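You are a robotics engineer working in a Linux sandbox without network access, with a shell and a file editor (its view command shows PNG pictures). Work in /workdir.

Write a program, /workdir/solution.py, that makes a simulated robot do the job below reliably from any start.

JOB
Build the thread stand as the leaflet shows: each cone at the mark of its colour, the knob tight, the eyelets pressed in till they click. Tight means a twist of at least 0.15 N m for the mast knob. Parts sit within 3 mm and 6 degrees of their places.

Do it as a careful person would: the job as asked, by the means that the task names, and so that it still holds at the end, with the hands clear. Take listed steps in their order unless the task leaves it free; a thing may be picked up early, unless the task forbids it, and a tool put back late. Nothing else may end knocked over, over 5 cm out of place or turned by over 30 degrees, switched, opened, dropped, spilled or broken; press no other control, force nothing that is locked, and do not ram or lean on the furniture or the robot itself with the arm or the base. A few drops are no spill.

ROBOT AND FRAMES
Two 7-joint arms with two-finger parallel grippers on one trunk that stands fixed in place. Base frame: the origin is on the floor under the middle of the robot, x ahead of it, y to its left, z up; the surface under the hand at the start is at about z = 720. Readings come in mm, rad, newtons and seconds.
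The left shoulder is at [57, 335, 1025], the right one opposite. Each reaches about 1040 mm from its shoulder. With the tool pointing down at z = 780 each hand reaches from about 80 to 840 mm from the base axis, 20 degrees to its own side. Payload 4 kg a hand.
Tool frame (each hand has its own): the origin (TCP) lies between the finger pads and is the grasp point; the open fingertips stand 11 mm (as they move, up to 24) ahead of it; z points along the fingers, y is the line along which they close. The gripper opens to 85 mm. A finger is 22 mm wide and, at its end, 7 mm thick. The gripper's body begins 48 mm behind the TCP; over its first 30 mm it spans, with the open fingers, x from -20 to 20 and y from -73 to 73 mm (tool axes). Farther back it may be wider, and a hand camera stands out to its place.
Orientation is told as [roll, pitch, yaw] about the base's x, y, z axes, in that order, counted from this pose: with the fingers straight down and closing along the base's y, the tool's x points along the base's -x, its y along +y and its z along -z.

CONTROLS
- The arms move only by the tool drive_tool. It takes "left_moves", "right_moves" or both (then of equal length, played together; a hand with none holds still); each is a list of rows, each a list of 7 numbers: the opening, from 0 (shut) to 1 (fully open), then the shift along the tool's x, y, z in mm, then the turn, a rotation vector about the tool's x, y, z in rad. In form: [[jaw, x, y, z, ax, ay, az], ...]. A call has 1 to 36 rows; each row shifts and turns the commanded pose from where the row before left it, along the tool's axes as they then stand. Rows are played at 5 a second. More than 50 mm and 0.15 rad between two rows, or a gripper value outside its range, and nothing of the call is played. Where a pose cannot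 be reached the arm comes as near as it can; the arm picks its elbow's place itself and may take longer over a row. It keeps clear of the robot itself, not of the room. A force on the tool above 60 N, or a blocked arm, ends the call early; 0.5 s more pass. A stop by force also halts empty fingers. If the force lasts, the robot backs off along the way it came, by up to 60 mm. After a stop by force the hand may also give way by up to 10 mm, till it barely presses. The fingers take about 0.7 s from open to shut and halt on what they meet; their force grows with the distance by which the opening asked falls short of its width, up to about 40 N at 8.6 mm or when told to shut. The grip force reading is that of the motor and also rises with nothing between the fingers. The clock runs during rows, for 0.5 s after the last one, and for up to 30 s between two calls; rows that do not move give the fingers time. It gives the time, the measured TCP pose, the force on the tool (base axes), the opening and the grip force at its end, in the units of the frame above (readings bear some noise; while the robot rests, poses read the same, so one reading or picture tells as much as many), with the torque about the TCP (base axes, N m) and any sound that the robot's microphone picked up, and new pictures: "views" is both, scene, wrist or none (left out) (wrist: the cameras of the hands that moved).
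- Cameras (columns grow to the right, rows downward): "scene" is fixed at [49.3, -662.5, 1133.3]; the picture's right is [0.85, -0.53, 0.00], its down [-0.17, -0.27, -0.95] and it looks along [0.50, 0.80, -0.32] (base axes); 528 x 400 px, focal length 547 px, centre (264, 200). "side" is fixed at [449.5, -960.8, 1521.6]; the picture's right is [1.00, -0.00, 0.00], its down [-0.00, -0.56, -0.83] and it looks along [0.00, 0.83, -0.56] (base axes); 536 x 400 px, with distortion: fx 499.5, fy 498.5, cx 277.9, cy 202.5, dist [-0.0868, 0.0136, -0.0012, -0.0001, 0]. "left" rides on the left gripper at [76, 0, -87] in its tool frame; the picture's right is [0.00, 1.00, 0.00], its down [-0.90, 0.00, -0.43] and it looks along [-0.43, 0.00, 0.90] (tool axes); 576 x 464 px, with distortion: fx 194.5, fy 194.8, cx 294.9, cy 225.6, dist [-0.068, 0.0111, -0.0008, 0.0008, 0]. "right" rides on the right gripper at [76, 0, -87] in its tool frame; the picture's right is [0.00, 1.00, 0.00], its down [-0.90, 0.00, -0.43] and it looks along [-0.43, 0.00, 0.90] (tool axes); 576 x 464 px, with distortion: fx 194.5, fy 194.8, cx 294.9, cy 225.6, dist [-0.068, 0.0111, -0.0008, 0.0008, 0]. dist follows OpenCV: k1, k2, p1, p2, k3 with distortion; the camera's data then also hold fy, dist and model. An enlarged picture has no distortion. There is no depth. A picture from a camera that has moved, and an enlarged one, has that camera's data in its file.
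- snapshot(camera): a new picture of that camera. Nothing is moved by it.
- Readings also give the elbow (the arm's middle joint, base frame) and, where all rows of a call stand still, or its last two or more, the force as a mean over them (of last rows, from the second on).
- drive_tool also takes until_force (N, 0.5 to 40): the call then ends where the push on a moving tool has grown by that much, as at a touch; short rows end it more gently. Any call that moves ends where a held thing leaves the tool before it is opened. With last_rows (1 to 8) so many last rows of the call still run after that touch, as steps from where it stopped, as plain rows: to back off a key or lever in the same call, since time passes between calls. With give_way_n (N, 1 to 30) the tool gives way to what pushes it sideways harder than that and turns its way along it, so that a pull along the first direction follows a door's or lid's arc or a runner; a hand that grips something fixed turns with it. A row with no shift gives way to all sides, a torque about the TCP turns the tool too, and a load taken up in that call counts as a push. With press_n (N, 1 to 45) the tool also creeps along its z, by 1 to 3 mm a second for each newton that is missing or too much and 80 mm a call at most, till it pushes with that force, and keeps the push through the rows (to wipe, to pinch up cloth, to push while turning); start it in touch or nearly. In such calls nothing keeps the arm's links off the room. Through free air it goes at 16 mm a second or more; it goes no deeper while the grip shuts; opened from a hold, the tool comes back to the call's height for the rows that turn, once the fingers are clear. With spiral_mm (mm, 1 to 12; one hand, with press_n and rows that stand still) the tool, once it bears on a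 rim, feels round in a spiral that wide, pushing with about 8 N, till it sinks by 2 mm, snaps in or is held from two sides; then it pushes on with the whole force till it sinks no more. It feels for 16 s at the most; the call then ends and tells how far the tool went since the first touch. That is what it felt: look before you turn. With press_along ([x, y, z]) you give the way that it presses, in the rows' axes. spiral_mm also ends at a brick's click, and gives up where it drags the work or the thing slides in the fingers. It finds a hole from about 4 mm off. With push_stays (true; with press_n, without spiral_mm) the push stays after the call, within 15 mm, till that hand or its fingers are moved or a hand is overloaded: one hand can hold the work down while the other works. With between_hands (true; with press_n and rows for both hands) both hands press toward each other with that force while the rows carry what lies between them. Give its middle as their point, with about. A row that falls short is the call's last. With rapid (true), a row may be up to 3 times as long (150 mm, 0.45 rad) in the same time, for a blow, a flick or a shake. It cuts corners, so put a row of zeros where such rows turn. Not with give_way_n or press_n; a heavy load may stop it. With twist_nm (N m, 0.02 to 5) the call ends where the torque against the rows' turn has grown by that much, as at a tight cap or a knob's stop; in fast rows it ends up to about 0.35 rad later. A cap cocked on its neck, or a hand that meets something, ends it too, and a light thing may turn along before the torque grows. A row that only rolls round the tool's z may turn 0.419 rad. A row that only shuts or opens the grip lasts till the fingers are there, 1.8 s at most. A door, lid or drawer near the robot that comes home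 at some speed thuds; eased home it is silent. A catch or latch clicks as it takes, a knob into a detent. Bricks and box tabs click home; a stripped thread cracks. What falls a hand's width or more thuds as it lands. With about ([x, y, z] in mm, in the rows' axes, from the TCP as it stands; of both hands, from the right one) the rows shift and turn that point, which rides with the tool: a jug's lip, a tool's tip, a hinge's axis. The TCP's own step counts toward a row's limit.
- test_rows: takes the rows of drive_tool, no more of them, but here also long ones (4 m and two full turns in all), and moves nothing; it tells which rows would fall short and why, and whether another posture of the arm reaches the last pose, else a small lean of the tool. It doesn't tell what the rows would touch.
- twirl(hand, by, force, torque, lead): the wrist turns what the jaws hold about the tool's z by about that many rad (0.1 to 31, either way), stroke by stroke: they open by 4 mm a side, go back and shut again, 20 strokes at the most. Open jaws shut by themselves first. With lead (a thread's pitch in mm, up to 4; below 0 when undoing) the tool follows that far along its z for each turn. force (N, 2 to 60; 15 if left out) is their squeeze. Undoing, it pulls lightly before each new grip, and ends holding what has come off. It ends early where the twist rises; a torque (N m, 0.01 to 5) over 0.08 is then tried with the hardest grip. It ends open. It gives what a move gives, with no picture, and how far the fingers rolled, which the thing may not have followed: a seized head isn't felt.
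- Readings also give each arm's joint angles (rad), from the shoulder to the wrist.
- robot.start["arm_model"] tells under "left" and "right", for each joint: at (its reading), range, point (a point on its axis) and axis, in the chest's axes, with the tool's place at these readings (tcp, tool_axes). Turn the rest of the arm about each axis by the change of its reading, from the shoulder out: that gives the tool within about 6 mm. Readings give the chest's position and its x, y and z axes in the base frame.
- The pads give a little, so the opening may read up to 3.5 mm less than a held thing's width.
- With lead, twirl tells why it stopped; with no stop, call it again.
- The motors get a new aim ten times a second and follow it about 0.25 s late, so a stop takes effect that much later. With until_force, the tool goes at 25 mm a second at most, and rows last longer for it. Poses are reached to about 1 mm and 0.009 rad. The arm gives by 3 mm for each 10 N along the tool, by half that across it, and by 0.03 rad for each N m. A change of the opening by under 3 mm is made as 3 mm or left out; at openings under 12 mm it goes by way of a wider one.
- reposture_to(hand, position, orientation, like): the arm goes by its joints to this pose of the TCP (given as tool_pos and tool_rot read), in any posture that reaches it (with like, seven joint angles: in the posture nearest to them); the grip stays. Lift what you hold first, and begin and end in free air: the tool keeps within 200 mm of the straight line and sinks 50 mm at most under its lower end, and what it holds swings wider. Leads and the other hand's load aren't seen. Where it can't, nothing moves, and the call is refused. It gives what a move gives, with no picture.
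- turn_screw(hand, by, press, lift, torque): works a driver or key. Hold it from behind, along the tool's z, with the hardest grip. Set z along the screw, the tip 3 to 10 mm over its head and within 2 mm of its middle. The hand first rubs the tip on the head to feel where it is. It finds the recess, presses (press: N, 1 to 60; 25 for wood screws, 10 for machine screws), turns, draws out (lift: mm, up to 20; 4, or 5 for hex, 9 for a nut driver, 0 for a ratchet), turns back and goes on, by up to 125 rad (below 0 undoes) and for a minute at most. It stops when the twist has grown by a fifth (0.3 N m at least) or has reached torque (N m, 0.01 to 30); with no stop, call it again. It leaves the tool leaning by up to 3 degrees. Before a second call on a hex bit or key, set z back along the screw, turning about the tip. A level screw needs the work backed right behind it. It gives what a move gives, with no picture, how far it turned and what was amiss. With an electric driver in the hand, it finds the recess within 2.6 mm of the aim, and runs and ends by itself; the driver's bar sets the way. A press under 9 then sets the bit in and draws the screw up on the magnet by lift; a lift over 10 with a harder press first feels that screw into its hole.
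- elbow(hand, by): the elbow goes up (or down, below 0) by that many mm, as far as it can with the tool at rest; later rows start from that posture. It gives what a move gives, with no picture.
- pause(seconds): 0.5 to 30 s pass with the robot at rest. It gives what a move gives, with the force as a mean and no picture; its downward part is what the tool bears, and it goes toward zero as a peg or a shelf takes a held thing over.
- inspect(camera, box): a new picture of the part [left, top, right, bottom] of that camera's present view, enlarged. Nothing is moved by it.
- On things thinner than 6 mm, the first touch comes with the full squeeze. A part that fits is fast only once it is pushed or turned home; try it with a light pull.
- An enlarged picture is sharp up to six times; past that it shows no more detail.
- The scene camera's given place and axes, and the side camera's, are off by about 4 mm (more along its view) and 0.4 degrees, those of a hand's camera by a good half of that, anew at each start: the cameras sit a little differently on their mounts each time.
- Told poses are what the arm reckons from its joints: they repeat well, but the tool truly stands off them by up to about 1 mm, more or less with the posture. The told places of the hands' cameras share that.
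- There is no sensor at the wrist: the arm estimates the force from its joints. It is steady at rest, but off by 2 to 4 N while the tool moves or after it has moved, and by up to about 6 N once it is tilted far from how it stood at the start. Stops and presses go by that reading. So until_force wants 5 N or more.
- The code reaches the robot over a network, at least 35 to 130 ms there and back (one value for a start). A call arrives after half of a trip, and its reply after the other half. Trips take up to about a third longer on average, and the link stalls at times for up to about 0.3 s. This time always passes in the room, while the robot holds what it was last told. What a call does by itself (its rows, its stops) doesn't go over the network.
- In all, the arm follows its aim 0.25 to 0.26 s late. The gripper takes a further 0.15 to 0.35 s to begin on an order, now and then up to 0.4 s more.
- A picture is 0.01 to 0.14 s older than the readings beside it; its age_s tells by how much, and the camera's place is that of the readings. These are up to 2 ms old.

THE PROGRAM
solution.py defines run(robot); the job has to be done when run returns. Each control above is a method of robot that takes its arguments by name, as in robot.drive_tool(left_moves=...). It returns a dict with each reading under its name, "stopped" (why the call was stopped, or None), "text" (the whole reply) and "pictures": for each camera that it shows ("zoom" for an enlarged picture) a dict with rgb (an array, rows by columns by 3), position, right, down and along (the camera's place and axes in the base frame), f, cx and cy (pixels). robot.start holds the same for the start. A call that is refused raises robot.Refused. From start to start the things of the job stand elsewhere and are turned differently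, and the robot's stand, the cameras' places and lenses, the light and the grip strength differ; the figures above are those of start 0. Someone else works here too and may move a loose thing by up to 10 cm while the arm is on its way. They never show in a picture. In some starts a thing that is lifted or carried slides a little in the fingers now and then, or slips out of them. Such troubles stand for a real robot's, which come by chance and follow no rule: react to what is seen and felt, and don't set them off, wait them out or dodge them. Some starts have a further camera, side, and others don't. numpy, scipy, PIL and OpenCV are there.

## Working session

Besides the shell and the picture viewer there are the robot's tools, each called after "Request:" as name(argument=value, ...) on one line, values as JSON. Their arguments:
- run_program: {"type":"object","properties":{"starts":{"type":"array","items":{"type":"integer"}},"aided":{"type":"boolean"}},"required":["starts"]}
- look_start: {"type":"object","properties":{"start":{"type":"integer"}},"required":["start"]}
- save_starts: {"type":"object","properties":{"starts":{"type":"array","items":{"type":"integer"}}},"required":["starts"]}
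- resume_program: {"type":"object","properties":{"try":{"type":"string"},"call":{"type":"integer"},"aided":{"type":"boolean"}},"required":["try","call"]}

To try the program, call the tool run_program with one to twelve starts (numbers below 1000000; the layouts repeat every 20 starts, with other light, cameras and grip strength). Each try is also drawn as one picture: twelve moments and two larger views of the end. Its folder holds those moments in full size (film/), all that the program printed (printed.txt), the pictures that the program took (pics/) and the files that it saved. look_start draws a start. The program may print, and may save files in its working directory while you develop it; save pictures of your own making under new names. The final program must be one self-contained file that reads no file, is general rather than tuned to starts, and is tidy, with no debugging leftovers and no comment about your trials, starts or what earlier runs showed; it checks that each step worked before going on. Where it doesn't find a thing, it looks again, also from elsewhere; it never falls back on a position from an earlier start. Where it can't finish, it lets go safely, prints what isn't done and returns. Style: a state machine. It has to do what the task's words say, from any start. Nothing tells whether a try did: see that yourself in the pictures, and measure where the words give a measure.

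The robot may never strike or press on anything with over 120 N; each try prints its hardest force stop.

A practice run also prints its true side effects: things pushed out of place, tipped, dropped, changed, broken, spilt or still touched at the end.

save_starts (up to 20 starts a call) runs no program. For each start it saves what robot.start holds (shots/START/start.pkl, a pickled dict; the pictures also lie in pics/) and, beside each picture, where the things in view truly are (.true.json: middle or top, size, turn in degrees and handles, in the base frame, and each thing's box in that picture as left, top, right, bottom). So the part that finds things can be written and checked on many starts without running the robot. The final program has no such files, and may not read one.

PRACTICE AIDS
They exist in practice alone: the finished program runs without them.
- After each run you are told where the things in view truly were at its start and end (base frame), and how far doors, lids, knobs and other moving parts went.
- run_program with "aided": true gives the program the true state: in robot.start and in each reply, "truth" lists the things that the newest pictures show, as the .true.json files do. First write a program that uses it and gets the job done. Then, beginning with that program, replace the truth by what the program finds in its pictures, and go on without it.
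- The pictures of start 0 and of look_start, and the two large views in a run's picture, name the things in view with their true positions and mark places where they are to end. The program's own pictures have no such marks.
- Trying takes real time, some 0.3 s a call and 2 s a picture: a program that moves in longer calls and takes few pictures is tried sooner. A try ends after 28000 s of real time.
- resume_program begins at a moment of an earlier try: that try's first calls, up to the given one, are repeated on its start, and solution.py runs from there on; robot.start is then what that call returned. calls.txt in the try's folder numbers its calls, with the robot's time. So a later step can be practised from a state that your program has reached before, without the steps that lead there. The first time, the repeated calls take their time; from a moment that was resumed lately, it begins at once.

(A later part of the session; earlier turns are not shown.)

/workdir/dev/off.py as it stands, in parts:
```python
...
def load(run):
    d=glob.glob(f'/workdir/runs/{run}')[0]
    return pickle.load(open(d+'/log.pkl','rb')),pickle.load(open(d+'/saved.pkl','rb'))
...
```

```bash
cd /workdir/dev; cat dbg.py x5.py off.py ed.py mock.py res.py sv.py
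```

```text
import pickle,traceback,time,re
np.set_printoptions(suppress=True,linewidth=200,precision=2)
STATES='wake find_base calibrate survey choose approach grip carry line_up insert lower try_again fasten run_down tighten press let_go check recover search review finish report'.split()+globals().get('MORE_STATES',[])
LOG=[]; TAG=['']; TXT=[]; JOB=[None]; CALLS=[0]; TRUE={}; TROUBLES=[]; T0=time.time()
def say(*a):
    j=JOB[0]; TXT.append(f"[{CALLS[0]} {j.hands[0].readings['time_s'] if j else 0:.0f}s] "+' '.join(str(x) for x in a))
def ps(p): return f"{p.p} yaw {np.degrees(p.yaw):.1f} tilt {np.degrees(p.tilt):.1f}"
_view=Hand.view
def _v(self,picture):
    p=dict(picture); p['rgb']=cv2.imencode('.jpg',p['rgb'],[cv2.IMWRITE_JPEG_QUALITY,96,cv2.IMWRITE_JPEG_SAMPLING_FACTOR,cv2.IMWRITE_JPEG_SAMPLING_FACTOR_444])[1].tobytes()
    LOG.append(dict(tag=TAG[0],hand=self.name,pic=p,mount=(self.lens.mount.p,self.lens.mount.R),err=(self.lens.error.p,self.lens.error.R),width=self.opening,tool=(self.pose.p,self.pose.R),t=self.readings.get('time_s'),call=CALLS[0],fits=[]))
    v=_view(self,picture); v.index=len(LOG)-1; return v
Hand.view=_v
_fit=fit
def fit(views,model,pose,ways,reach=3.0,solids=(),lens=None):
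    p,s=_fit(views,model,pose,ways,reach,solids,lens)
    if len(views)<2 or lens or TAG[0].startswith('review') or (views[0].f[0]>500 and TAG[0].startswith('search')):
        n=0
        for v in views:
            e=Edges(v,model,p,solids); n+=len(e.points)
            LOG[v.index]['fits'].append(dict(px=v.project(p(e.points)),start=(pose.p,pose.R),pose=(p.p,p.R),support=s,ways=ways,reach=reach))
        say(f"  fit v{[v.index for v in views]} sup {s:.2f} n {n} moved {p.p-pose.p} {np.degrees(turn_vector(p.R@pose.R.T)).round(1)}")
    return p,s
_spot=Scene.spot
def _sp(self,chart,kind,poses,*a,**k):
    r=_spot(self,chart,kind,poses,*a,**k)
    if r and r[0][0]>(.5 if kind.name in('base','rack') else .3): say('  spot',kind.name,[f"{m:.2f}@{p.p.round()}t{np.degrees(p.tilt):.0f}" for m,p in r[:4]])
    return r
Scene.spot=_sp
_note=Hand.note
def _n(self,reply):
    if reply['stopped']: say('  STOP',reply['stopped'][:110],'F',reply[self.name+'_force'],'at',reply[self.name+'_tool_pos'])
    for m in re.findall(r'(?im)^.*(?:sound|click|thud|crack|fell short|falls short).*$',reply['text']): say('  HEARD',m[:200])
    return _note(self,reply)
Hand.note=_n
_settle=Hand.settle; _pause=Hand.pause
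def _s(self,tool,point=(0,0,0),within=.5):
    E=[]
    def rec():
        c=self.seen.inverse()@tool; E.append(f"{(tool(point)-self.seen(point)).round(1)}{np.linalg.norm(turn_vector(c.R))*1000:.0f}")
    def p(seconds=.5): _pause(self,seconds); rec()
    self.pause=p
    try: _settle(self,tool,point,within)
    finally: del self.pause; E and say('  settle',len(E),E[-1])
def _p(self,seconds=.5):
    _pause(self,seconds)
    if TAG[0].split(':')[0] in('tighten','press'):
        m=JOB[0].move; say('  F',self.force,'T',self.torque,f"h {m.height:.1f} w {self.opening:.1f}")
Hand.settle=_s; Hand.pause=_p
_go=Hand.go
def _g(self,poses,step=45.0):
    try: _go(self,poses,step)
    except Trouble:
        g=poses[-1]; say('  SHORT at',ps(self.pose),'for',ps(g),'d',round(self.pose.distance(g),1),'J',self.reading('joint angles'),f'slack {self.arm.slack(g):.0f} wind {np.degrees(self.arm.winding(g)):.0f}','lean',g.R[:,2]); raise
Hand.go=_g
_after=Job.after_trouble
def _a(self,t):
    say('TROUBLE',type(t).__name__,str(t)[:200]); TROUBLES.append(f"{CALLS[0]}:{TAG[0]}:{str(t)[:34]}"); return _after(self,t)
Job.after_trouble=_a
SAVED={}; SAVE_AT=('choose','search','review','approach')
def kinds_by_name(job):
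    K={k.name:k for k in [PAD,HOLDER,*CONES.values(),LOWER_MAST,COUPLER,UPPER_MAST,KNOB,EYELET,RACK,LEAFLET]}
    K['base']=base_kind(job.colours); K['guide arm']=guide_arm_kind(job.colours); return K
def pr(p): return (p.p.tolist(),p.R.tolist())
def dump(job,name):
    sc=job.scene; T=sc.things; ix=lambda t: T.index(t) if t in T else None
    return dict(call=CALLS[0],state='choose' if name=='approach' else name,colours=job.colours,things=[(t.kind.name,pr(t.seat),ix(t.host)) for t in T],base=ix(sc.base),rack=ix(sc.rack),
      room=pr(sc.room.pose),steps=[ix(s.thing) for s in job.steps],done=[s.done for s in job.steps],homes=[h.tolist() for h in sc.homes],missing=ix(job.missing),
      step=job.steps.index(job.step) if job.step else None,
      hands={h.name:dict(mount=pr(h.lens.mount),err=pr(h.lens.error),aim=pr(h.aim),jaw=h.jaw) for h in job.hands},
      start={k:job.robot.start[k] for k in ('arm_model','chest position','chest axes')})
def restore(job,S):
    sc=job.scene; job.colours=S['colours']; K=kinds_by_name(job); job.uncalibrated=[]
    for n,p,h in S['things']: sc.add(K[n],Pose(*p))
    for t,(n,p,h) in zip(sc.things,S['things']): t.host=None if h is None else sc.things[h]
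    sc.base,sc.rack,sc.room=sc.things[S['base']],sc.things[S['rack']],Thing(ROOM,Pose(*S['room']))
    job.steps=leaflet_steps(sc.base,job.colours,K['guide arm'])
    for s,i,d in zip(job.steps,S['steps'],S.get('done') or [i is not None for i in S['steps']]): s.thing=None if i is None else sc.things[i]; s.done=d
    sc.homes=[np.array(h) for h in S.get('homes',[])]
    job.missing=None if S.get('missing') is None else sc.things[S['missing']]; job.step=None if S['step'] is None else job.steps[S['step']]
    for h in job.hands:
        d=S['hands'][h.name]; h.lens.mount=Pose(*d['mount']); h.lens.error=Pose(*d['err']); h.jaw=d['jaw']
        if d['aim']: h.aim=Pose(*d['aim'])
    return getattr(job,globals().get('RESUME_STATE') or S['state'])
RESUME=globals().get('RESUME')
if RESUME: CALLS[0]=RESUME['call']; Job.wake=lambda self: restore(self,RESUME)
def truth(r):
    T=r.get('truth') if isinstance(r,dict) else None
    if isinstance(T,dict): T=T.get('things')
    for t in T or []:
        key=(t['name'],*t['centre'],t.get('tilt'))
        old=TRUE.setdefault(t['name'],[])
        if not any(np.linalg.norm(np.subtract(t['centre'],c))<2.5 for c in old):
            old.append(t['centre'])
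            if JOB[0] and JOB[0].steps: say('  TRUE',t['name'],t['centre'],'tilt',t.get('tilt'),'yaw',t.get('yaw'),t.get('foot_top_z'))
class Counted:
    def __init__(s,r): s.r=r; s.start={**(RESUME['start'] if RESUME else {}),**r.start}; s.Refused=r.Refused; truth(r.start)
    def __getattr__(s,n):
        f=getattr(s.r,n)
        def g(**k):
            CALLS[0]+=1; r=f(**k); truth(r); return r
        return g
def flush():
    pickle.dump(SAVED,open('saved.pkl','wb')); open('log.txt','w').write('\n'.join(TXT)+'\n')
def _wrap(name):
    f=getattr(Job,name)
    def g(self,*a,**k):
        JOB[0]=self; TAG[0]=name+(':'+self.step.kind.name if self.step else '')
        extra=''; m=self.move
        if name in('carry','insert','let_go','fasten','try_again','lower'):
            h=m.hand; extra=f"w {h.opening:.1f} F {h.force} hold {h.hold.p}"
            if name in('let_go','fasten','try_again','lower'): extra+=' inseat '+ps(m.target.inverse()@h.held)
        if name in('run_down','tighten'): extra=f"angle {self.screwing.angle:.2f} in {self.screwing.first:.2f}..{self.screwing.last:.2f} h {self.screwing.height:.2f} T {m.hand.torque} F {m.hand.force} j7 {m.hand.reading('joint angles')[6]}"
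        if name=='approach': extra=f"{m.hand.name} {ps(m.thing.pose@m.grasp)} -> {ps(m.target@m.grasp)}"
        if name=='choose' and m is not None: extra='local '+ps(m.thing.seat)
        say(TAG[0],extra)
        if name in SAVE_AT and CALLS[0] not in SAVED: SAVED[CALLS[0]]=dump(self,name)
        t=time.process_time()
        try: return f(self,*a,**k)
        finally:
            if time.process_time()-t>6: say(f'  cpu {time.process_time()-t:.0f}')
    g.__name__=name; setattr(Job,name,g)
for _k in STATES:
    if hasattr(Job,_k): _wrap(_k)
_run=run
def run(robot):
    try: _run(Counted(robot))
    except BaseException as e:
        say(traceback.format_exc()); print('EXC',repr(e)[:200],TAG[0])
    finally:
        print(f'{time.time()-T0:.0f}s real',TROUBLES[:6],len(TROUBLES))
        pickle.dump(LOG,open('log.pkl','wb')); flush()

# drop experiment
_leaflet=leaflet_steps
def leaflet_steps(base,colours,guide_arm):
    S=_leaflet(base,colours,guide_arm); foot=S[0].host
    order=globals().get('ORDER') or [6,3,9,10,13,14,12,11,7,4,15]
    S=[S[i] for i in order]
    for s in S:
        s.dropped=False
        if s.host is not foot: s.host=foot; s.seat=Pose((SOCKET_X,0,130))
    return S
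_carry=Job.carry; _approach=Job.approach; RNG=[]
def _c(self):
    step,move=self.step,self.move; hand=move.hand
    if step.dropped or not move.host: return _carry(self)
    step.dropped=True
    if not RNG: RNG.append(np.random.default_rng(int(self.scene.base.pose.p[0]*100)))
    rng=RNG[0]; topple=rng.random()<0.7; step.mine=move.thing
    way=(move.target.p-hand.pose.p)*(1,1,0); way/=np.linalg.norm(way)
    if step.kind in(LOWER_MAST,UPPER_MAST,EYELET): way=-way*.3+vec(-.3,-.9)
    else: way=heading(rng.random()*6.3)*.5
    hand.rise(30.0)
    goal=hand.aim.moved(way*(75 if topple else 25))
    if topple: goal=Pose(goal.p,goal.R@turn((0,deg(-32 if (goal.R[:,0]@heading(hand.arm.bearing(goal.p)))<0 else 32),0)))
    hand.follow([goal],20.0); hand.pause()
    say('  DROP',step.kind.name,'topple' if topple else 'plain',ps(hand.held))
    hand.jaw=min(1,(step.kind.width+20)/85); hand.load=None
    hand.play([np.zeros(6)]); hand.pause(2)
    raise Dropped('test drop')
Job.carry=_c
def _ap(self):
    step,move=self.step,self.move
    if step.dropped and move.host and move.thing is step.mine:
        say('  UPRIGHT',step.kind.name,ps(move.thing.pose),'troubles',step.troubles); step.done=True; step.thing=move.thing; return self.choose
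    return _approach(self)
Job.approach=_ap
_choose=Job.choose
def _ch(self):
    step=next((s for s in self.steps if not s.done),None)
    if step is None: return self.finish
    if step.troubles>=4 or getattr(step,'turns',0)>5:
        say('  FAILED',step.kind.name); step.done=True; step.thing=step.mine; return self.choose
    step.turns=getattr(step,'turns',0)+1
    if step.dropped:
        others=[t for t in self.scene.things if t.kind is step.kind and t is not step.mine]
        extra=[Step(step.kind,step.host,step.seat,0) for t in others]
        for s,t in zip(extra,others): s.thing=t; s.done=True
        self.steps+=extra
        try: return _choose(self)
        finally: del self.steps[len(self.steps)-len(extra):]
    return _choose(self)
Job.choose=_ch
_search=Job.search
def _se(self):
    if self.step.troubles>=4: self.missing=None; return self.choose
    return _search(self)
Job.search=_se
# offline helpers: views and scenes from a run's log
import sys,pickle,glob,time
sys.path.insert(0,'/workdir'); from mont import mont
exec(''.join(open(f'/workdir/dev/{f}.py').read() for f in 'p1_geom p2_pieces p2_models p3_vision p4_hand p5_chart p6_scene p7_plan p8_job'.split()))
np.set_printoptions(suppress=True,linewidth=200,precision=2)
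@functools.lru_cache
def load(run):
    d=glob.glob(f'/workdir/runs/{run}')[0]
    return pickle.load(open(d+'/log.pkl','rb')),pickle.load(open(d+'/saved.pkl','rb'))
def getview(run,i):
    e=load(run)[0][i]; p=dict(e['pic']); p['rgb']=cv2.imdecode(np.frombuffer(p['rgb'],np.uint8),1)
    lens=Lens(Pose(*e['mount'])); lens.error=Pose(*e['err']); v=View(p,lens); v.hand_solids=solids_of(hand_shape(round(e['width']))[0],v.tool); v.index=i; return v
def getscene(run,call):
    S=load(run)[1][call]; sc=Scene(); K={k.name:k for k in [PAD,HOLDER,*CONES.values(),LOWER_MAST,COUPLER,UPPER_MAST,KNOB,EYELET,RACK,LEAFLET]}
    K['base']=base_kind(S['colours']); K['guide arm']=guide_arm_kind(S['colours'])
    for n,p,h in S['things']: sc.add(K[n],Pose(*p))
    for t,(n,p,h) in zip(sc.things,S['things']): t.host=None if h is None else sc.things[h]
    sc.base,sc.rack,sc.room=sc.things[S['base']],sc.things[S['rack']],Thing(ROOM,Pose(*S['room'])); sc.homes=[np.array(h) for h in S['homes']]
    return sc,S,K
PAL=dict(metal=(90,90,90),grey=(140,140,140),dark=(60,0,60),white=(255,255,255),red=(0,0,255),yellow=(0,255,255),blue=(255,0,0),green=(0,255,0),wood=(40,80,120))
def maskpic(v):
    im=np.zeros(v.rgb.shape,np.uint8)
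    for c,m in sorted(zip(COLOURS,colour_masks(v)),key=lambda e:e[0]!='wood'): im[m>0.5]=PAL[c]
    return im
def bgr(v): return np.ascontiguousarray(v.rgb.astype(np.uint8)[:,:,::-1])
def sub(f,a,b):
    s=open('/workdir/dev/'+f).read(); assert s.count(a)==1,(f,s.count(a),a); open('/workdir/dev/'+f,'w').write(s.replace(a,b))
def between(f,a,b,new):
    s=open('/workdir/dev/'+f).read(); assert s.count(a)==1,(f,s.count(a),a); i=s.index(a); j=s.index(b,i); open('/workdir/dev/'+f,'w').write(s[:i]+new+s[j:])
# kinematic mock: flow, planner and routes on the true layouts
import sys,pickle,glob,json,time
exec(open('/workdir/solution.py').read())
src=open('/workdir/dev/tools.py').read()
exec(src[src.index('def truths'):src.index('def bgr')]); exec(src[src.index('def basepose'):src.index('def ortho')]); exec(src[src.index('GUIDE_ARM='):])
np.set_printoptions(suppress=True,linewidth=200,precision=1)
MOUNT=Pose([75.6,0,-86.4],np.array([[0,1,0],[-.9028,0,-.43],[-.43,0,.9028]]).T)
class R:
    class Refused(Exception): pass
    def __init__(s,n):
        s.start=pickle.load(open(f'/workdir/shots/{n}/start.pkl','rb')); s.t=0; s.calls=0; s.pics=0; s.job=None; s.minslack=99
        s.P={h:Pose(s.start[h+'_tool_pos'],Rotation.from_euler('xyz',s.start[h+'_tool_rot']).as_matrix()@TOOL_DOWN) for h in SIDE}; s.w={h:85. for h in SIDE}
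    def reply(s,stopped=None):
        s.calls+=1; r=dict(stopped=stopped,text='',time_s=s.t)
        for h in SIDE:
            r[h+'_tool_pos']=s.P[h].p; r[h+'_tool_rot']=Rotation.from_matrix(s.P[h].R@TOOL_DOWN).as_euler('xyz'); r[h+'_width']=s.w[h]; r[h+'_force']=[0,0,40]; r[h+'_ft_torque']=[0,0,.4]
        return r
    def drive_tool(s,left_moves=None,right_moves=None,**o):
        h='left' if left_moves else 'right'; rows=left_moves or right_moves; assert len(rows)<=36
        if o.get('until_force')==9: return s.reply('force')
        for r in rows:
            r=np.array(r); pure=np.abs(r[[1,2,4,5]]).max()<1e-5
            assert np.linalg.norm(r[1:4])<=50 and np.linalg.norm(r[4:])<=(.419 if pure else .15),r
            s.P[h]=s.P[h]@Pose(r[1:4],turn(r[4:])); s.t+=.2
            if s.job: s.minslack=min(s.minslack,[x for x in s.job.hands if x.name==h][0].arm.slack(s.P[h]))
        m=s.job and s.job.move; w=rows[-1][0]*85
        s.w[h]=max(w,m.thing.kind.width) if m and m.hand.name==h else w; s.t+=.5
        return s.reply('twist' if 'twist_nm' in o and s.job.screwing.height<0 else None)
    def pause(s,seconds): s.t+=seconds; return s.reply()
    def reposture_to(s,hand,position,orientation,like): s.P[hand]=Pose(position,Rotation.from_euler('xyz',orientation).as_matrix()@TOOL_DOWN); s.t+=3; return s.reply()
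    def pic(s,h):
        c=s.P[h]@MOUNT; s.pics+=1; s.t+=.5
        return dict(rgb=np.zeros((464,576,3),np.uint8),position=c.p,right=c.R[:,0],down=c.R[:,1],along=c.R[:,2],f=194,cx=290,cy=228)
    def snapshot(s,camera): return dict(pictures={camera:s.pic(camera)})
    def inspect(s,camera,box): return dict(pictures={'zoom':s.pic(camera)})
def fit(views,model,pose,*a,**k): return pose,1.
def setup(job,n):
    sc=job.scene; b=basepose(n); sc.base=sc.add(base_kind(THREADS),b); T=truths(n); job.uncalibrated=[]
    sc.add(LEAFLET,Pose(b.p+(105,0,0))); sc.room=Thing(ROOM,Pose((b.p[0]+10,0,720)))
    lm,um=[[truepose(t) for t in T if t['name']==k][0] for k in('lower mast','threaded mast')]; y=np.arctan2(*(um.p-lm.p)[1::-1])
    sc.rack=sc.add(RACK,Pose.upright(vec(*lm.p[:2],720)-111.5*heading(y),y))
    for k,p in RACK_PLACES: sc.add(k,sc.rack.pose@Pose(p),sc.rack)
    for t in T:
        k=KINDS.get(t['name'])
        if k and k not in(EYELET,LOWER_MAST,UPPER_MAST):
            p=truepose(t); p.p[2]=720; sc.homes.append(vec(*sc.add(k,p).points.mean(0)[:2],720))
    job.steps=leaflet_steps(sc.base,THREADS,GUIDE_ARM); return job.choose
def main(n,hook=None,verbose=False):
    r=R(n); job=Job(r); r.job=job; job.find_base=lambda: setup(job,n); out=[]; t0=time.time(); worst=[0,'']
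    hook and hook(job,r,out)
    ap=job.approach; at=job.after_trouble
    def approach():
        m=job.move; l=[round(np.degrees(np.pi-(p@m.grasp).tilt)) for p in(m.thing.pose,m.target)]
        out.append(m.thing.kind.name[:3]+m.hand.name[0].upper()+(f'{l}' if any(l) else '')+('' if m.host else 'T')); return ap()
    def after(t): out.append(f'!{t}!'); return at(t)
    job.approach=approach; job.after_trouble=after
    for name in 'choose carry approach review'.split():
        def w(f,name=name):
            def g():
                t=time.time()
                try: return f()
                finally:
                    if time.time()-t>worst[0]: worst[:]=round(time.time()-t,1),name
            return g
        setattr(job,name,w(getattr(job,name)))
    job.run(); print(n,' '.join(out),f'sim {r.t:.0f} calls {r.calls} pics {r.pics} slack {r.minslack:.0f} cpu {time.time()-t0:.0f}',worst,flush=True)
if __name__=='__main__':
    for n in sys.argv[1:]: main(int(n))
# usage: res.py run call  -> writes r.py
import sys,pickle,glob,numpy as np
S=pickle.load(open(glob.glob(f'/workdir/runs/{sys.argv[1]}')[0]+'/saved.pkl','rb'))
if len(sys.argv)<3: print({k:(v['state'],sum(i is not None for i in v['steps'])) for k,v in S.items()}); sys.exit()
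def plain(o):
    if isinstance(o,dict): return {k:plain(v) for k,v in o.items()}
    if isinstance(o,(list,tuple,np.ndarray)): return [plain(v) for v in o]
    return o.item() if isinstance(o,np.generic) else o
open('/workdir/dev/r.py','w').write('\nRESUME='+repr(plain(S[int(sys.argv[2])]))+'\n')
# usage: sv.py run cols scale idx...
import sys,pickle,glob,cv2,numpy as np
sys.path.insert(0,'/workdir'); from mont import mont
L=pickle.load(open(glob.glob(f'/workdir/runs/{sys.argv[1]}')[0]+'/log.pkl','rb')); out=[]
for a in sys.argv[4:]:
    e=L[int(a.rstrip('r'))]; im=np.ascontiguousarray(cv2.imdecode(np.frombuffer(e['pic']['rgb'],np.uint8),1)[:,:,::-1])
    if not a.endswith('r'):
      for f,c in zip(e['fits'][::-1],[(255,0,255),(0,255,0),(255,255,0)]):
        for u in f['px']: cv2.circle(im,tuple(np.round(u*16).astype(int)),12,c,-1,cv2.LINE_AA,4)
    cv2.putText(im,f"{a} {e['tag']} "+' '.join(f"{f['support']:.2f}" for f in e['fits'][-3:]),(3,16),0,.55,(0,255,0),1); out.append(im)
mont(out,'/tmp/m.png',int(sys.argv[2]),float(sys.argv[3]))
```

```bash
cd /workdir; for s in 21 45 68 114; do echo == $s; ls runs/017_start$s | head; grep -v '^#[0-9]* *\(pause\|drive\|inspect\|snapshot\)' runs/017_start$s/log.txt | wc -l; cat runs/017_start$s/printed.txt | cut -c1-220 | head -50; done
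```

```text
== 21
calls.txt
film
film.png
log.pkl
log.txt
pics
printed.txt
saved.pkl
solution.py
425
Not finished, because the right hand did not get to its place. Not in place: red cone, cone holder, eyelet.
1055s real ['69:carry:yellow cone:test drop', '109:carry:cone holder:test drop', '148:carry:lower mast:test drop', '170:choose:lower mast:the lower mast cannot be reached', '201:choose:lower mast:the lower mast cannot be
== 45
calls.txt
film
film.png
log.pkl
log.txt
pics
printed.txt
saved.pkl
solution.py
550
EXC AttributeError("'Step' object has no attribute 'mine'") choose:coupler
1276s real ['70:carry:yellow cone:test drop', '109:carry:cone holder:test drop', '197:search:cone holder:the cone holder was not found', '285:search:cone holder:the cone holder was not found', '373:search:cone holder:the
== 68
calls.txt
film
film.png
log.pkl
log.txt
pics
printed.txt
saved.pkl
solution.py
303
Not finished, because there is no room to put the coupler down. Not in place: coupler, knob, eyelet, guide arm, threaded mast, red cone, cone holder, eyelet.
822s real ['70:carry:yellow cone:test drop', '124:search:yellow cone:the right hand did not get to its ', '178:search:yellow cone:the right hand did not get to its ', '237:search:yellow cone:the yellow cone was not found
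== 114
calls.txt
film
film.png
log.pkl
log.txt
pics
printed.txt
saved.pkl
solution.py
313
Not finished, because the right hand did not get to its place. Not in place: coupler, knob, eyelet, guide arm, threaded mast, red cone, cone holder, eyelet.
669s real ['70:carry:yellow cone:test drop', '109:carry:cone holder:test drop', '178:choose:cone holder:the cone holder cannot be reached', '200:choose:cone holder:the cone holder cannot be reached', '222:choose:cone hol
```

```bash
cd /workdir; grep -v 'fit v\|settle' runs/017_start68/log.txt | awk '{n=substr($1,2)+0} n>=68' | cut -c1-230 | head -130
```

```text
[68 128s]   DROP yellow cone topple [577.66 245.56 845.75] yaw 61.8 tilt 31.8
[69 128s]   TRUE red thread cone [533.0, 275.0, 774.0] tilt 0 yaw -100.0 [720.0, 828.0]
[69 128s]   TRUE yellow thread cone [537.0, 185.0, 750.0] tilt 87 yaw -22.0 [710.0, 789.0]
[69 128s]   HEARD heard: thud
[70 132s] TROUBLE Dropped test drop
[70 132s] recover:yellow cone 
[74 140s] search:yellow cone 
[83 150s]   spot yellow cone ['0.32@[548. 214. 720.]t0', '0.24@[537. 174. 720.]t0']
[83 150s]   spot yellow cone ['0.50@[511. 144. 747.]t95']
[120 194s]   spot yellow cone ['0.30@[ 269. -376.  828.]t180', '0.22@[541. 218. 828.]t180', '0.22@[531. 173. 828.]t180']
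[120 194s]   spot yellow cone ['0.39@[ 270. -467.  747.]t95', '0.33@[ 346. -434.  747.]t95', '0.33@[ 300. -389.  747.]t95']
[124 207s]   SHORT at [ 194.7 -359.6  960.6] yaw -90.6 tilt 179.7 for [ 182.37 -352.8   960.  ] yaw -90.0 tilt 180.0 d 15.2 J [-2.29, 0.457, -2.417, 2.393, 0.335, 1.124, 1.23] slack 22 wind 79 lean [ 0.  0. -1.]
[124 207s]   cpu 12
[124 207s] TROUBLE Trouble the right hand did not get to its place
[124 207s] recover:yellow cone 
[128 218s] search:yellow cone 
[137 228s]   spot yellow cone ['0.31@[548. 213. 720.]t0', '0.24@[537. 174. 720.]t0']
[137 228s]   spot yellow cone ['0.50@[511. 143. 747.]t95']
[174 272s]   spot yellow cone ['0.32@[ 283. -382.  828.]t180', '0.22@[540. 214. 828.]t180', '0.22@[531. 173. 828.]t180']
[174 272s]   spot yellow cone ['0.38@[ 236. -453.  747.]t95', '0.37@[ 271. -468.  747.]t95', '0.26@[ 301. -389.  747.]t95']
[178 283s]   SHORT at [ 191.3 -364.4  960.4] yaw -90.9 tilt 179.8 for [ 168.99 -352.8   960.  ] yaw -90.0 tilt 180.0 d 26.8 J [-2.562, 0.412, -2.525, 2.402, 0.264, 1.093, 1.431] slack 16 wind 78 lean [ 0.  0. -1.]
[178 283s]   cpu 10
[178 283s] TROUBLE Trouble the right hand did not get to its place
[178 283s] recover:yellow cone 
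[182 294s] search:yellow cone 
[191 303s]   spot yellow cone ['0.32@[547. 214. 720.]t0', '0.25@[537. 173. 720.]t0']
[191 303s]   spot yellow cone ['0.49@[511. 144. 747.]t95']
[228 347s]   spot yellow cone ['0.33@[ 283. -384.  828.]t180', '0.23@[539. 214. 828.]t180', '0.21@[531. 174. 828.]t180']
[228 347s]   spot yellow cone ['0.37@[ 295. -462.  747.]t95', '0.29@[ 297. -393.  747.]t95', '0.27@[ 296. -394.  747.]t95']
[237 364s]   cpu 13
[237 364s] TROUBLE Trouble the yellow cone was not found
[237 364s] recover:yellow cone 
[241 375s] search:yellow cone 
[241 375s] choose:yellow cone local [577.66 245.56 732.37] yaw 61.8 tilt 31.8
[241 375s]   FAILED yellow cone
[241 375s] choose:yellow cone local [577.66 245.56 732.37] yaw 61.8 tilt 31.8
[241 375s] approach:cone holder left [271.45 -47.32 758.  ] yaw -15.0 tilt 180.0 -> [485.93 -54.95 780.6 ] yaw 9.1 tilt 180.0
[246 385s] grip:cone holder 
[253 393s]   TRUE cone holder [272.0, -47.0, 824.0] tilt 0 yaw 3.0 [804.0, 844.0]
[253 395s] carry:cone holder w 30.4 F [ 0.3 -0.6 -0.8] hold [-0.28  0.   37.38]
[254 395s]   TRUE cone holder [271.0, -47.0, 854.0] tilt 0 yaw 3.0 [834.0, 874.0]
[255 396s]   TRUE cone holder [275.0, -86.0, 856.0] tilt 32 yaw 6.0 [828.0, 885.0]
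[256 399s]   DROP cone holder topple [284.59 -89.2  839.32] yaw -28.1 tilt 32.0
[257 399s]   TRUE cone holder [383.0, -89.0, 740.0] tilt 179 yaw -170.0 [720.0, 761.0]
[257 399s]   HEARD heard: thud
[258 402s] TROUBLE Dropped test drop
[258 402s] recover:cone holder 
[262 416s] search:cone holder 
[271 425s]   spot cone holder ['0.46@[389. -90. 720.]t0']
[271 425s]   spot cone holder ['0.89@[384. -90. 760.]t180']
[271 425s]   spot cone holder ['0.44@[407. -86. 737.]t96']
[271 425s]   spot cone holder ['0.36@[452. -17. 734.]t0', '0.29@[449. -78. 734.]t0', '0.21@[423.  42. 734.]t0']
[271 425s]   spot cone holder ['0.38@[445. -81. 774.]t180', '0.33@[450. -22. 774.]t180', '0.27@[452.  34. 774.]t180']
[271 425s]   spot cone holder ['0.41@[474. -82. 751.]t96', '0.41@[442.  -3. 751.]t96']
[280 435s] choose:cone holder local [383.95 -89.25 760.  ] yaw -0.0 tilt 180.0
[280 435s] approach:cone holder right [375.83 -81.13 745.09] yaw -45.0 tilt 135.0 -> [274.84 -49.28 747.05] yaw -30.0 tilt 140.7
[285 444s] grip:cone holder 
[292 453s]   TRUE cone holder [384.0, -89.0, 824.0] tilt 180 yaw -171.0 [804.0, 844.0]
[292 456s] carry:cone holder w 31.6 F [0.3 0.2 1.2] hold [-18.49   0.    -2.41]
[293 456s]   TRUE cone holder [274.0, -47.0, 749.0] tilt 96 yaw -124.0 [723.0, 774.0]
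[293 460s] line_up:cone holder 
[295 461s] insert:cone holder w 31.6 F [-0.8 -0.2  0.6] hold [-18.77  -0.28  -1.79]
[296 461s]   TRUE cone holder [275.0, -46.0, 738.0] tilt 96 yaw -124.0 [712.0, 763.0]
[300 465s]   TRUE cone holder [272.0, -46.0, 735.0] tilt 96 yaw -124.0 [709.0, 761.0]
[300 466s] let_go:cone holder w 31.6 F [-1.  -1.8  6.3] hold [-18.77  -0.28  -1.79] inseat [0.11 0.25 0.16] yaw 0.1 tilt 0.4
[301 466s]   TRUE cone holder [269.0, -51.0, 735.0] tilt 96 yaw -124.0 [712.0, 758.0]
[302 470s] choose:cone holder local [288.66 -56.97 737.11] yaw -30.0 tilt 95.7
[302 470s] approach:cone holder right [258.15 -39.35 744.41] yaw -30.0 tilt 129.3 -> [280.77 -52.71 754.32] yaw -30.0 tilt 135.0
[304 473s]   SHORT at [265.9 -42.6 801.5] yaw -30.3 tilt 167.0 for [258.15 -39.35 799.45] yaw -30.0 tilt 129.3 d 74.5 J [-1.487, -0.672, -2.332, 2.135, -0.485, 0.538, 2.065] slack 159 wind 86 lean [ 0.67 -0.39 -0.63]
[304 473s] TROUBLE Trouble the right hand did not get to its place
[304 473s] recover:cone holder 
[308 486s] search:cone holder 
[317 496s]   spot cone holder ['0.37@[272. -55. 720.]t0']
[317 496s]   spot cone holder ['0.36@[270. -53. 760.]t180']
[317 496s]   spot cone holder ['0.95@[285. -62. 737.]t96']
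[317 496s]   spot cone holder ['0.33@[453. -17. 734.]t0', '0.30@[448. -78. 734.]t0', '0.28@[465. -79. 734.]t0']
[317 496s]   spot cone holder ['0.35@[443. -81. 774.]t180', '0.33@[449. -21. 774.]t180', '0.30@[451.  -7. 774.]t180']
[317 496s]   spot cone holder ['0.40@[465. -46. 751.]t96', '0.40@[479. -27. 751.]t96', '0.36@[473. -79. 751.]t96']
[317 496s]   spot cone holder ['0.33@[ 366. -152.  769.]t96', '0.30@[ 333. -156.  769.]t96', '0.00@[ 442. -186.  769.]t96']
[326 506s] choose:cone holder local [285.48 -61.99 737.11] yaw -32.2 tilt 95.7
[326 506s] approach:cone holder right [255.66 -43.24 744.41] yaw -32.2 tilt 129.3 -> [280.77 -52.71 754.32] yaw -30.0 tilt 135.0
[331 515s] grip:cone holder 
[334 520s]   SHORT at [254.9 -42.4 758.5] yaw -32.2 tilt 129.2 for [254.81 -42.15 744.97] yaw -32.2 tilt 129.3 d 13.8 J [1.129, 1.145, -0.689, 1.936, 1.215, 1.518, -0.099] slack 171 wind 88 lean [ 0.66 -0.41 -0.63]
[334 520s] TROUBLE Trouble the right hand did not get to its place
[334 520s] recover:cone holder 
[338 530s] search:cone holder 
[347 539s]   spot cone holder ['0.34@[271. -55. 720.]t0']
[347 539s]   spot cone holder ['0.38@[270. -53. 760.]t180']
[347 539s]   spot cone holder ['0.95@[285. -62. 737.]t96']
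[347 539s]   spot cone holder ['0.33@[452. -17. 734.]t0', '0.25@[447. -78. 734.]t0', '0.17@[425.  54. 734.]t0']
[347 539s]   spot cone holder ['0.33@[443. -81. 774.]t180', '0.30@[451. -21. 774.]t180', '0.26@[451.  32. 774.]t180']
[347 539s]   spot cone holder ['0.49@[448. -30. 751.]t96', '0.41@[464. -46. 751.]t96', '0.40@[473. -80. 751.]t96']
[347 539s]   spot cone holder ['0.36@[ 337. -171.  769.]t96', '0.36@[ 337. -181.  769.]t96', '0.22@[ 451. -175.  769.]t96']
[356 550s] choose:cone holder local [285.4  -62.03 737.11] yaw -32.2 tilt 95.7
[356 550s] approach:cone holder right [255.58 -43.27 744.41] yaw -32.2 tilt 129.3 -> [280.77 -52.71 754.32] yaw -30.0 tilt 135.0
[358 559s]   SHORT at [253.7 -42.5 864.2] yaw -33.7 tilt 130.7 for [255.58 -43.27 799.45] yaw -32.2 tilt 129.3 d 68.4 J [-1.564, -0.705, -3.054, 1.958, 0.757, 1.122, 0.487] slack 163 wind 88 lean [ 0.66 -0.41 -0.63]
[358 559s] TROUBLE Trouble the right hand did not get to its place
[358 559s] recover:cone holder 
[362 572s] search:cone holder 
[362 572s] choose:cone holder local [285.4  -62.03 737.11] yaw -32.2 tilt 95.7
[362 572s]   FAILED cone holder
[362 572s] choose:cone holder local [285.4  -62.03 737.11] yaw -32.2 tilt 95.7
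[362 572s] approach:lower mast right [ 415.78 -166.89  839.  ] yaw -176.9 tilt 180.0 -> [547.67  17.08 846.  ] yaw -5.9 tilt 180.0
[367 580s] grip:lower mast 
[374 589s]   TRUE lower mast [417.0, -167.0, 871.0] tilt 0 yaw -87.0 [811.0, 931.0]
[374 591s] carry:lower mast w 12.0 F [ 0.1 -1.5  1.3] hold [ -0.08   0.   112.42]
[375 591s]   TRUE lower mast [417.0, -166.0, 901.0] tilt 0 yaw -87.0 [841.0, 961.0]
[376 592s]   TRUE lower mast [409.0, -250.0, 909.0] tilt 32 yaw -87.0 [855.0, 963.0]
[377 595s]   DROP lower mast topple [ 440.23 -249.15  857.66] yaw -177.1 tilt 32.1
[378 595s]   TRUE lower mast [320.0, -259.0, 726.0] tilt 90 yaw 76.0 [720.0, 732.0]
[378 595s]   TRUE mast coupler [351.0, -325.0, 746.0] tilt 59 yaw 53.0 [720.0, 773.0]
[378 595s]   HEARD heard: thud
[379 596s]   TRUE mast coupler [353.0, -326.0, 731.0] tilt 90 yaw 53.0 [720.0, 743.0]
[379 598s] TROUBLE Dropped test drop
[379 598s] recover:lower mast 
[383 611s] search:lower mast 
[392 620s]   spot lower mast ['0.37@[ 336. -306.  720.]t0', '0.37@[ 352. -267.  720.]t0', '0.35@[ 330. -264.  720.]t0']
[392 620s]   spot lower mast ['0.79@[ 262. -244.  726.]t90', '0.40@[550. -92. 726.]t90', '0.36@[ 320. -311.  726.]t90']
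[392 620s]   spot lower mast ['0.41@[442. -93. 734.]t0', '0.40@[ 462. -164.  734.]t0', '0.30@[ 502. -109.  734.]t0']
[392 620s]   spot lower mast ['0.76@[ 547. -100.  740.]t90', '0.70@[ 267. -246.  740.]t90', '0.32@[425. -86. 740.]t90']
[392 620s]   spot lower mast ['0.35@[ 460. -168.  752.]t0', '0.31@[ 335. -268.  752.]t0']
[392 620s]   spot lower mast ['0.58@[ 267. -247.  758.]t90', '0.44@[528. -76. 758.]t90', '0.32@[ 311. -129.  758.]t90']
[401 632s] choose:lower mast local [ 262.07 -244.75  726.  ] yaw 165.4 tilt 90.0
[401 632s] TROUBLE Trouble the lower mast cannot be reached
[401 632s] recover:lower mast 
[405 639s] search:lower mast 
[414 647s]   spot lower mast ['0.38@[ 328. -317.  720.]t0', '0.30@[ 354. -290.  720.]t0', '0.28@[ 291. -265.  720.]t0']
[414 647s]   spot lower mast ['0.74@[ 262. -245.  726.]t90', '0.42@[ 327. -242.  726.]t90', '0.39@[ 323. -312.  726.]t90']
[414 647s]   spot lower mast ['0.69@[ 261. -245.  740.]t90', '0.57@[433. -89. 740.]t90', '0.49@[500. -96. 740.]t90']
[414 647s]   spot lower mast ['0.46@[ 267. -238.  758.]t90', '0.36@[ 290. -148.  758.]t90', '0.34@[ 417. -170.  758.]t90']
```

```bash
cd /workdir; grep -v 'fit v\|settle\|  spot' runs/017_start114/log.txt | awk '{n=substr($1,2)+0} n>=105' | cut -c1-230 | head -100
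```

```text
[105 194s]   TRUE cone holder [256.0, -94.0, 854.0] tilt 0 yaw 34.0 [834.0, 874.0]
[106 196s]   TRUE cone holder [266.0, -87.0, 853.0] tilt 0 yaw 34.0 [833.0, 873.0]
[107 197s]   DROP cone holder plain [266.28 -87.24 833.2 ] yaw -15.0 tilt 0.1
[108 197s]   TRUE cone holder [296.0, -57.0, 735.0] tilt 96 yaw -160.0 [713.0, 758.0]
[108 197s]   TRUE rubber pad [263.0, -3.0, 724.0] tilt 0 yaw 53.0 [720.0, 729.0]
[108 197s]   HEARD heard: thud
[109 199s]   TRUE cone holder [304.0, -57.0, 735.0] tilt 96 yaw -177.0 [708.0, 761.0]
[109 201s] TROUBLE Dropped test drop
[109 201s] recover:cone holder 
[113 212s] search:cone holder 
[178 299s]   cpu 13
[178 299s] choose:cone holder local [302.15 -76.16 737.11] yaw -92.0 tilt 95.7
[178 299s] TROUBLE Trouble the cone holder cannot be reached
[178 299s] recover:cone holder 
[182 308s] search:cone holder 
[200 328s] choose:cone holder 
[200 328s] TROUBLE Trouble the cone holder cannot be reached
[200 328s] recover:cone holder 
[204 336s] search:cone holder 
[222 356s] choose:cone holder 
[222 356s] TROUBLE Trouble the cone holder cannot be reached
[222 356s] recover:cone holder 
[226 364s] search:cone holder 
[226 364s] choose:cone holder 
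[226 364s]   FAILED cone holder
[226 364s] choose:cone holder 
[226 364s] approach:lower mast right [ 468.14 -199.54  839.  ] yaw -177.5 tilt 180.0 -> [539.33  12.19 846.  ] yaw -3.3 tilt 180.0
[231 374s] grip:lower mast 
[238 382s]   TRUE lower mast [470.0, -201.0, 871.0] tilt 0 yaw -88.0 [811.0, 931.0]
[238 385s] carry:lower mast w 12.1 F [ 0.3  0.4 -0.8] hold [  0.53   0.   112.59]
[239 385s]   TRUE lower mast [470.0, -201.0, 901.0] tilt 0 yaw -88.0 [841.0, 961.0]
[240 386s]   TRUE lower mast [468.0, -290.0, 909.0] tilt 32 yaw -88.0 [855.0, 963.0]
[241 389s]   DROP lower mast topple [ 498.92 -287.04  856.61] yaw -177.8 tilt 31.7
[242 389s]   TRUE lower mast [480.0, -271.0, 726.0] tilt 90 yaw -79.0 [720.0, 732.0]
[242 389s]   TRUE mast knob [526.0, -375.0, 728.0] tilt 2 yaw 46.0 [720.0, 736.0]
[242 389s]   HEARD heard: thud, thud, thud, thud
[243 393s] TROUBLE Dropped test drop
[243 393s] recover:lower mast 
[247 404s] search:lower mast 
[265 426s] choose:lower mast local [ 537.1  -258.23  726.  ] yaw 11.3 tilt 90.0
[265 426s] TROUBLE Trouble the lower mast cannot be reached
[265 426s] recover:lower mast 
[269 433s] search:lower mast 
[287 453s] choose:lower mast 
[287 453s] TROUBLE Trouble the lower mast cannot be reached
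[287 453s] recover:lower mast 
[291 459s] search:lower mast 
[309 481s] choose:lower mast 
[309 481s] TROUBLE Trouble the lower mast cannot be reached
[309 481s] recover:lower mast 
[313 488s] search:lower mast 
[313 488s] choose:lower mast 
[313 488s]   FAILED lower mast
[313 488s] choose:lower mast 
[313 488s] approach:coupler right [ 423.32 -320.15  778.  ] yaw -88.7 tilt 180.0 -> [539.33  12.19 908.  ] yaw -3.3 tilt 180.0
[318 494s] search:coupler 
[336 512s] choose:coupler local [ 422.91 -320.06  720.  ] yaw -89.2 tilt 0.0
[336 512s] approach:coupler right [ 422.91 -320.06  778.  ] yaw -89.2 tilt 180.0 -> [539.33  12.19 908.  ] yaw -3.3 tilt 180.0
[341 517s] grip:coupler 
[348 526s]   TRUE mast coupler [423.0, -321.0, 836.0] tilt 0 yaw 1.0 [804.0, 868.0]
[348 528s] carry:coupler w 22.8 F [-0.2  0.8 -0.8] hold [-0.25  0.   58.03]
[349 528s]   TRUE mast coupler [423.0, -321.0, 866.0] tilt 0 yaw 1.0 [834.0, 898.0]
[350 529s]   TRUE mast coupler [424.0, -269.0, 870.0] tilt 32 yaw 1.0 [837.0, 903.0]
[351 532s]   DROP coupler topple [ 422.61 -251.79  842.8 ] yaw -88.9 tilt 31.7
[352 532s]   TRUE mast coupler [372.0, -280.0, 733.0] tilt 90 yaw 88.0 [720.0, 745.0]
[352 532s]   HEARD heard: thud
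[353 536s] TROUBLE Dropped test drop
[353 536s] recover:coupler 
[357 544s] search:coupler 
[375 562s] choose:coupler local [ 337.9  -277.26  731.5 ] yaw 178.8 tilt 90.0
[375 562s] approach:coupler right [ 390.65 -278.34  747.01] yaw 178.8 tilt 150.0 -> [241.1  -85.53 772.77] yaw 150.0 tilt 120.0
[380 571s] grip:coupler 
[387 580s]   TRUE mast coupler [371.0, -279.0, 816.0] tilt 90 yaw 36.0 [805.0, 828.0]
[387 582s] carry:coupler w 22.8 F [ 0.6 -0.1 -0.9] hold [-37.86   0.    40.18]
[388 582s]   TRUE mast coupler [259.0, -99.0, 850.0] tilt 177 yaw -29.0 [817.0, 883.0]
[389 589s]   TRUE mast coupler [258.0, -99.0, 839.0] tilt 177 yaw -29.0 [806.0, 871.0]
[389 590s]   SHORT at [245.6 -92.4 860.7] yaw 150.9 tilt 123.5 for [241.01 -85.48 787.95] yaw 150.0 tilt 120.3 d 79.1 J [1.627, 0.744, -0.07, 2.136, 0.867, 1.183, -2.939] slack 138 wind 263 lean [ 0.75 -0.43 -0.5 ]
[389 590s] TROUBLE Trouble the right hand did not get to its place
[389 590s] recover:coupler 
[390 590s]   TRUE mast coupler [258.0, -99.0, 923.0] tilt 177 yaw -29.0 [891.0, 956.0]
[390 592s] carry:coupler w 22.8 F [-2.4  0.6 -1.3] hold [-37.86   0.    40.18]
[391 593s]   SHORT at [245.3 -91.8 945.1] yaw 150.9 tilt 123.0 for [241.01 -85.48 797.95] yaw 150.0 tilt 120.3 d 152.3 J [1.616, 0.534, -0.086, 2.096, 0.799, 1.363, -2.749] slack 136 wind 263 lean [ 0.75 -0.43 -0.5 ]
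[391 593s] TROUBLE Trouble the right hand did not get to its place
[391 593s] recover:coupler 
[392 593s]   TRUE mast coupler [257.0, -98.0, 967.0] tilt 177 yaw -29.0 [934.0, 1000.0]
[392 595s] carry:coupler w 22.8 F [-1.3  0.1 -1.4] hold [-37.86   0.    40.18]
[393 596s]   SHORT at [244.2 -91.5 988.5] yaw 150.9 tilt 123.1 for [241.01 -85.48 797.95] yaw 150.0 tilt 120.3 d 195.8 J [1.48, 0.45, -0.269, 2.049, 0.806, 1.517, -2.702] slack 136 wind 263 lean [ 0.75 -0.43 -0.5 ]
[393 596s] TROUBLE Trouble the right hand did not get to its place
[393 596s] recover:coupler 
[394 596s]   TRUE mast coupler [257.0, -98.0, 993.0] tilt 177 yaw -29.0 [961.0, 1026.0]
[394 598s] carry:coupler w 22.8 F [-1.1 -1.3 -0.7] hold [-37.86   0.    40.18]
[395 599s]   SHORT at [ 244.7  -91.5 1015.1] yaw 150.9 tilt 123.1 for [241.01 -85.48 797.95] yaw 150.0 tilt 120.3 d 222.4 J [1.279, 0.438, -0.538, 2.009, 0.834, 1.655, -2.714] slack 136 wind 263 lean [ 0.75 -0.43 -0.5 ]
[395 599s] TROUBLE Trouble the right hand did not get to its place
[395 599s] recover:coupler 
[396 599s]   TRUE mast coupler [257.0, -98.0, 1052.0] tilt 177 yaw -29.0 [1020.0, 1085.0]
[396 602s] carry:coupler w 22.8 F [-2.   0.2 -0.8] hold [-37.86   0.    40.18]
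[397 603s]   SHORT at [ 244.4  -91.6 1074.1] yaw 150.9 tilt 123.1 for [241.01 -85.48 797.95] yaw 150.0 tilt 120.3 d 281.4 J [0.906, 0.501, -1.096, 1.906, 0.89, 1.977, -2.752] slack 136 wind 263 lean [ 0.75 -0.43 -0.5 ]
[397 603s] TROUBLE Trouble the right hand did not get to its place
[397 603s] recover:coupler 
[398 604s] carry:coupler w 22.8 F [-1.9 -0.1 -0.9] hold [-37.86   0.    40.18]
```

```bash
cd /workdir; grep -l test_rows dev/*.py dev/old/* runs/*/calls.txt 2>/dev/null | head; for f in $(grep -l test_rows runs/*/calls.txt | head -2); do d=$(dirname $f); echo $d; head -c 2500 $d/printed.txt; done; python3 -c "
import pickle
s=pickle.load(open('shots/0/start.pkl','rb')); print(s['arm_model']['right']); print([k for k in s])"
```

```text
dev/e2.py
runs/004_start2/calls.txt
runs/004_start2
left go [ 380  350 1035] err [-0.2 -0.5 -0.1] rot [0. 0. 0.] F [0.0, 1.2, 0.4] T [-0.08, -0.05, -0.12] w 85.3 t 4.5
right go [ 480 -300 1000] err [0.3 0.7 0.4] rot [-0.0007 -0.0019  0.0041] F [0.7, 2.2, 1.7] T [-0.18, 0.05, 0.05] w 85.3 t 6.8
   q [0.867, 0.499, 1.21, 1.663, -0.48, 1.316, -3.061] [201.0, -178.9, 1391.0]
right go [480 -74 980] err [-0.4 -2.2 -0.7] rot [-0.0026 -0.0012  0.0041] F [1.2, 2.3, -0.7] T [-0.18, 0.15, 0.05] w 85.3 t 8.8
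   q [1.194, 1.257, 2.042, 1.468, -1.269, 2.049, -3.063] [221.9, 37.9, 1149.0]
right go [480 -74 860] err [-0.2  2.1  0.5] rot [ 0.     0.003 -0.005] F [0.5, 2.2, 1.0] T [-0.26, -0.04, -0.08] w 85.3 t 10.0
   q [1.265, 1.292, 1.728, 1.644, -1.276, 1.703, -2.728] [194.2, 53.1, 1135.0]
right go [480 -74 860] err [ 0.1  0.1 -0.2] rot [0.0034 0.0014 0.3844] F [1.1, 2.3, 0.2] T [-0.21, 0.1, 0.11] w 85.3 t 11.9
   q [1.19, 1.545, 2.053, 1.648, -1.503, 2.051, -3.063] [229.9, 55.2, 1030.1]
right go [480 -74 860] err [-0.7 -0.7  0. ] rot [ 0.005  -0.0018  1.1698] F [0.7, 2.2, 0.5] T [-0.18, 0.0, 0.1] w 85.3 t 12.9
   q [1.19, 1.543, 2.051, 1.653, -1.501, 2.051, -3.058] [229.9, 55.0, 1030.9]
right go [450 -74 900] err [ 29.5  -1.9 -40. ] rot [ 0.0055 -0.0037  1.9462] F [1.3, 2.1, 0.9] T [-0.06, 0.05, 0.12] w 85.3 t 13.8
   q [1.189, 1.541, 2.051, 1.655, -1.499, 2.049, -3.063] [230.8, 55.1, 1031.0]
right go [420 -74 900] err [ 58.8  -2.7 -40. ] rot [-2.1000e-03 -1.6600e-02  2.7225e+00] F [1.5, 2.3, 0.8] T [-0.21, 0.11, 0.04] w 85.3 t 14.7
   q [1.19, 1.541, 2.051, 1.667, -1.501, 2.047, -3.061] [230.2, 55.0, 1032.0]
right go [500 -74 940] err [-21.8  -3.3 -78.9] rot [ 0.0078 -0.0101  1.1518] F [1.4, 1.5, 1.0] T [-0.06, 0.1, 0.04] w 85.3 t 15.6
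   q [1.19, 1.539, 2.053, 1.67, -1.497, 2.049, -3.06] [230.2, 55.0, 1032.0]
right go [480 -74 900] err [ -2.   -5.6 -35.7] rot [-0.0922 -0.2189  0.0966] F [0.9, 1.4, 0.5] T [0.0, 0.02, 0.01] w 85.3 t 16.5
   q [1.175, 1.525, 2.042, 1.66, -1.491, 2.061, -3.054] [236.2, 51.9, 1038.9]
right go [520 -74 900] err [-42.4  -5.2 -34.4] rot [0.141  0.24   0.1009] F [0.5, 0.8, 0.6] T [-0.05, -0.07, -0.08] w 85.3 t 17.4
   q [1.182, 1.525, 2.047, 1.662, -1.489, 2.058, -3.058] [233.0, 53.0, 1039.1]
right go [550 -74 880] err [-0.1 -0.2 -1.4] rot [0.    0.007 0.   ] F [1.1, 1.1, 1.6] T [-0.12, 0.12, -0.05] w 85.3 t 18.9
   q [1.087, 1.319, 1.759, 1.379, -1.353, 1.805, -2.803] [261.2, 25.9, 1123.0]
right go [ 510 -144  880] err [-0.4 -0.2  0.8] rot [ 0.002 -0.009 -0.002] F [1.1, 1.9, 1.4] T [-0.16, 0.{'at': [-0.03334, 0.57194, -0.70633, 1.33029, 0.36652, 1.36659, 2.47697], 'range': [[-3.05433, 3.05433], [-2.19911, 2.19911], [-3.05433, 3.05433], [0.03491, 2.53073], [-3.05433, 3.05433], [-2.04204, 2.04204], [-3.05433, 3.05433]], 'point': [[60.0, -330.0, -128.4], [59.8, -335.4, 0.0], [173.4, -345.5, 176.9], [283.9, -344.4, 356.0], [441.3, -213.3, 316.6], [522.8, -149.1, 295.5], [523.1, -148.6, 128.0]], 'axis': [[0.0, 0.0, 1.0], [0.0333, 0.9994, 0.0], [-0.541, 0.018, -0.8408], [-0.52, 0.7785, 0.3513], [-0.7708, -0.605, 0.1997], [-0.6174, 0.7867, 0.0003], [-0.0023, -0.0022, 1.0]], 'slides': [False, False, False, False, False, False, False], 'tcp': [523.4, -148.3, -14.0], 'tool_axes': [[-1.0, -0.0009, -0.0023], [-0.0009, 1.0, 0.0022], [0.0023, 0.0022, -1.0]]}
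['stopped', 'text', 'time_s', 'left_tool_pos', 'left_tool_rot', 'left_force', 'left_ft_torque', 'left_width', 'left_gripper_force', 'left_joint angles', 'left_elbow', 'right_tool_pos', 'right_tool_rot', 'right_force', 'right_ft_torque', 'right_width', 'right_gripper_force', 'right_joint angles', 'right_elbow', 'chest position', 'chest axes', 'pictures', 'arm_model']
```

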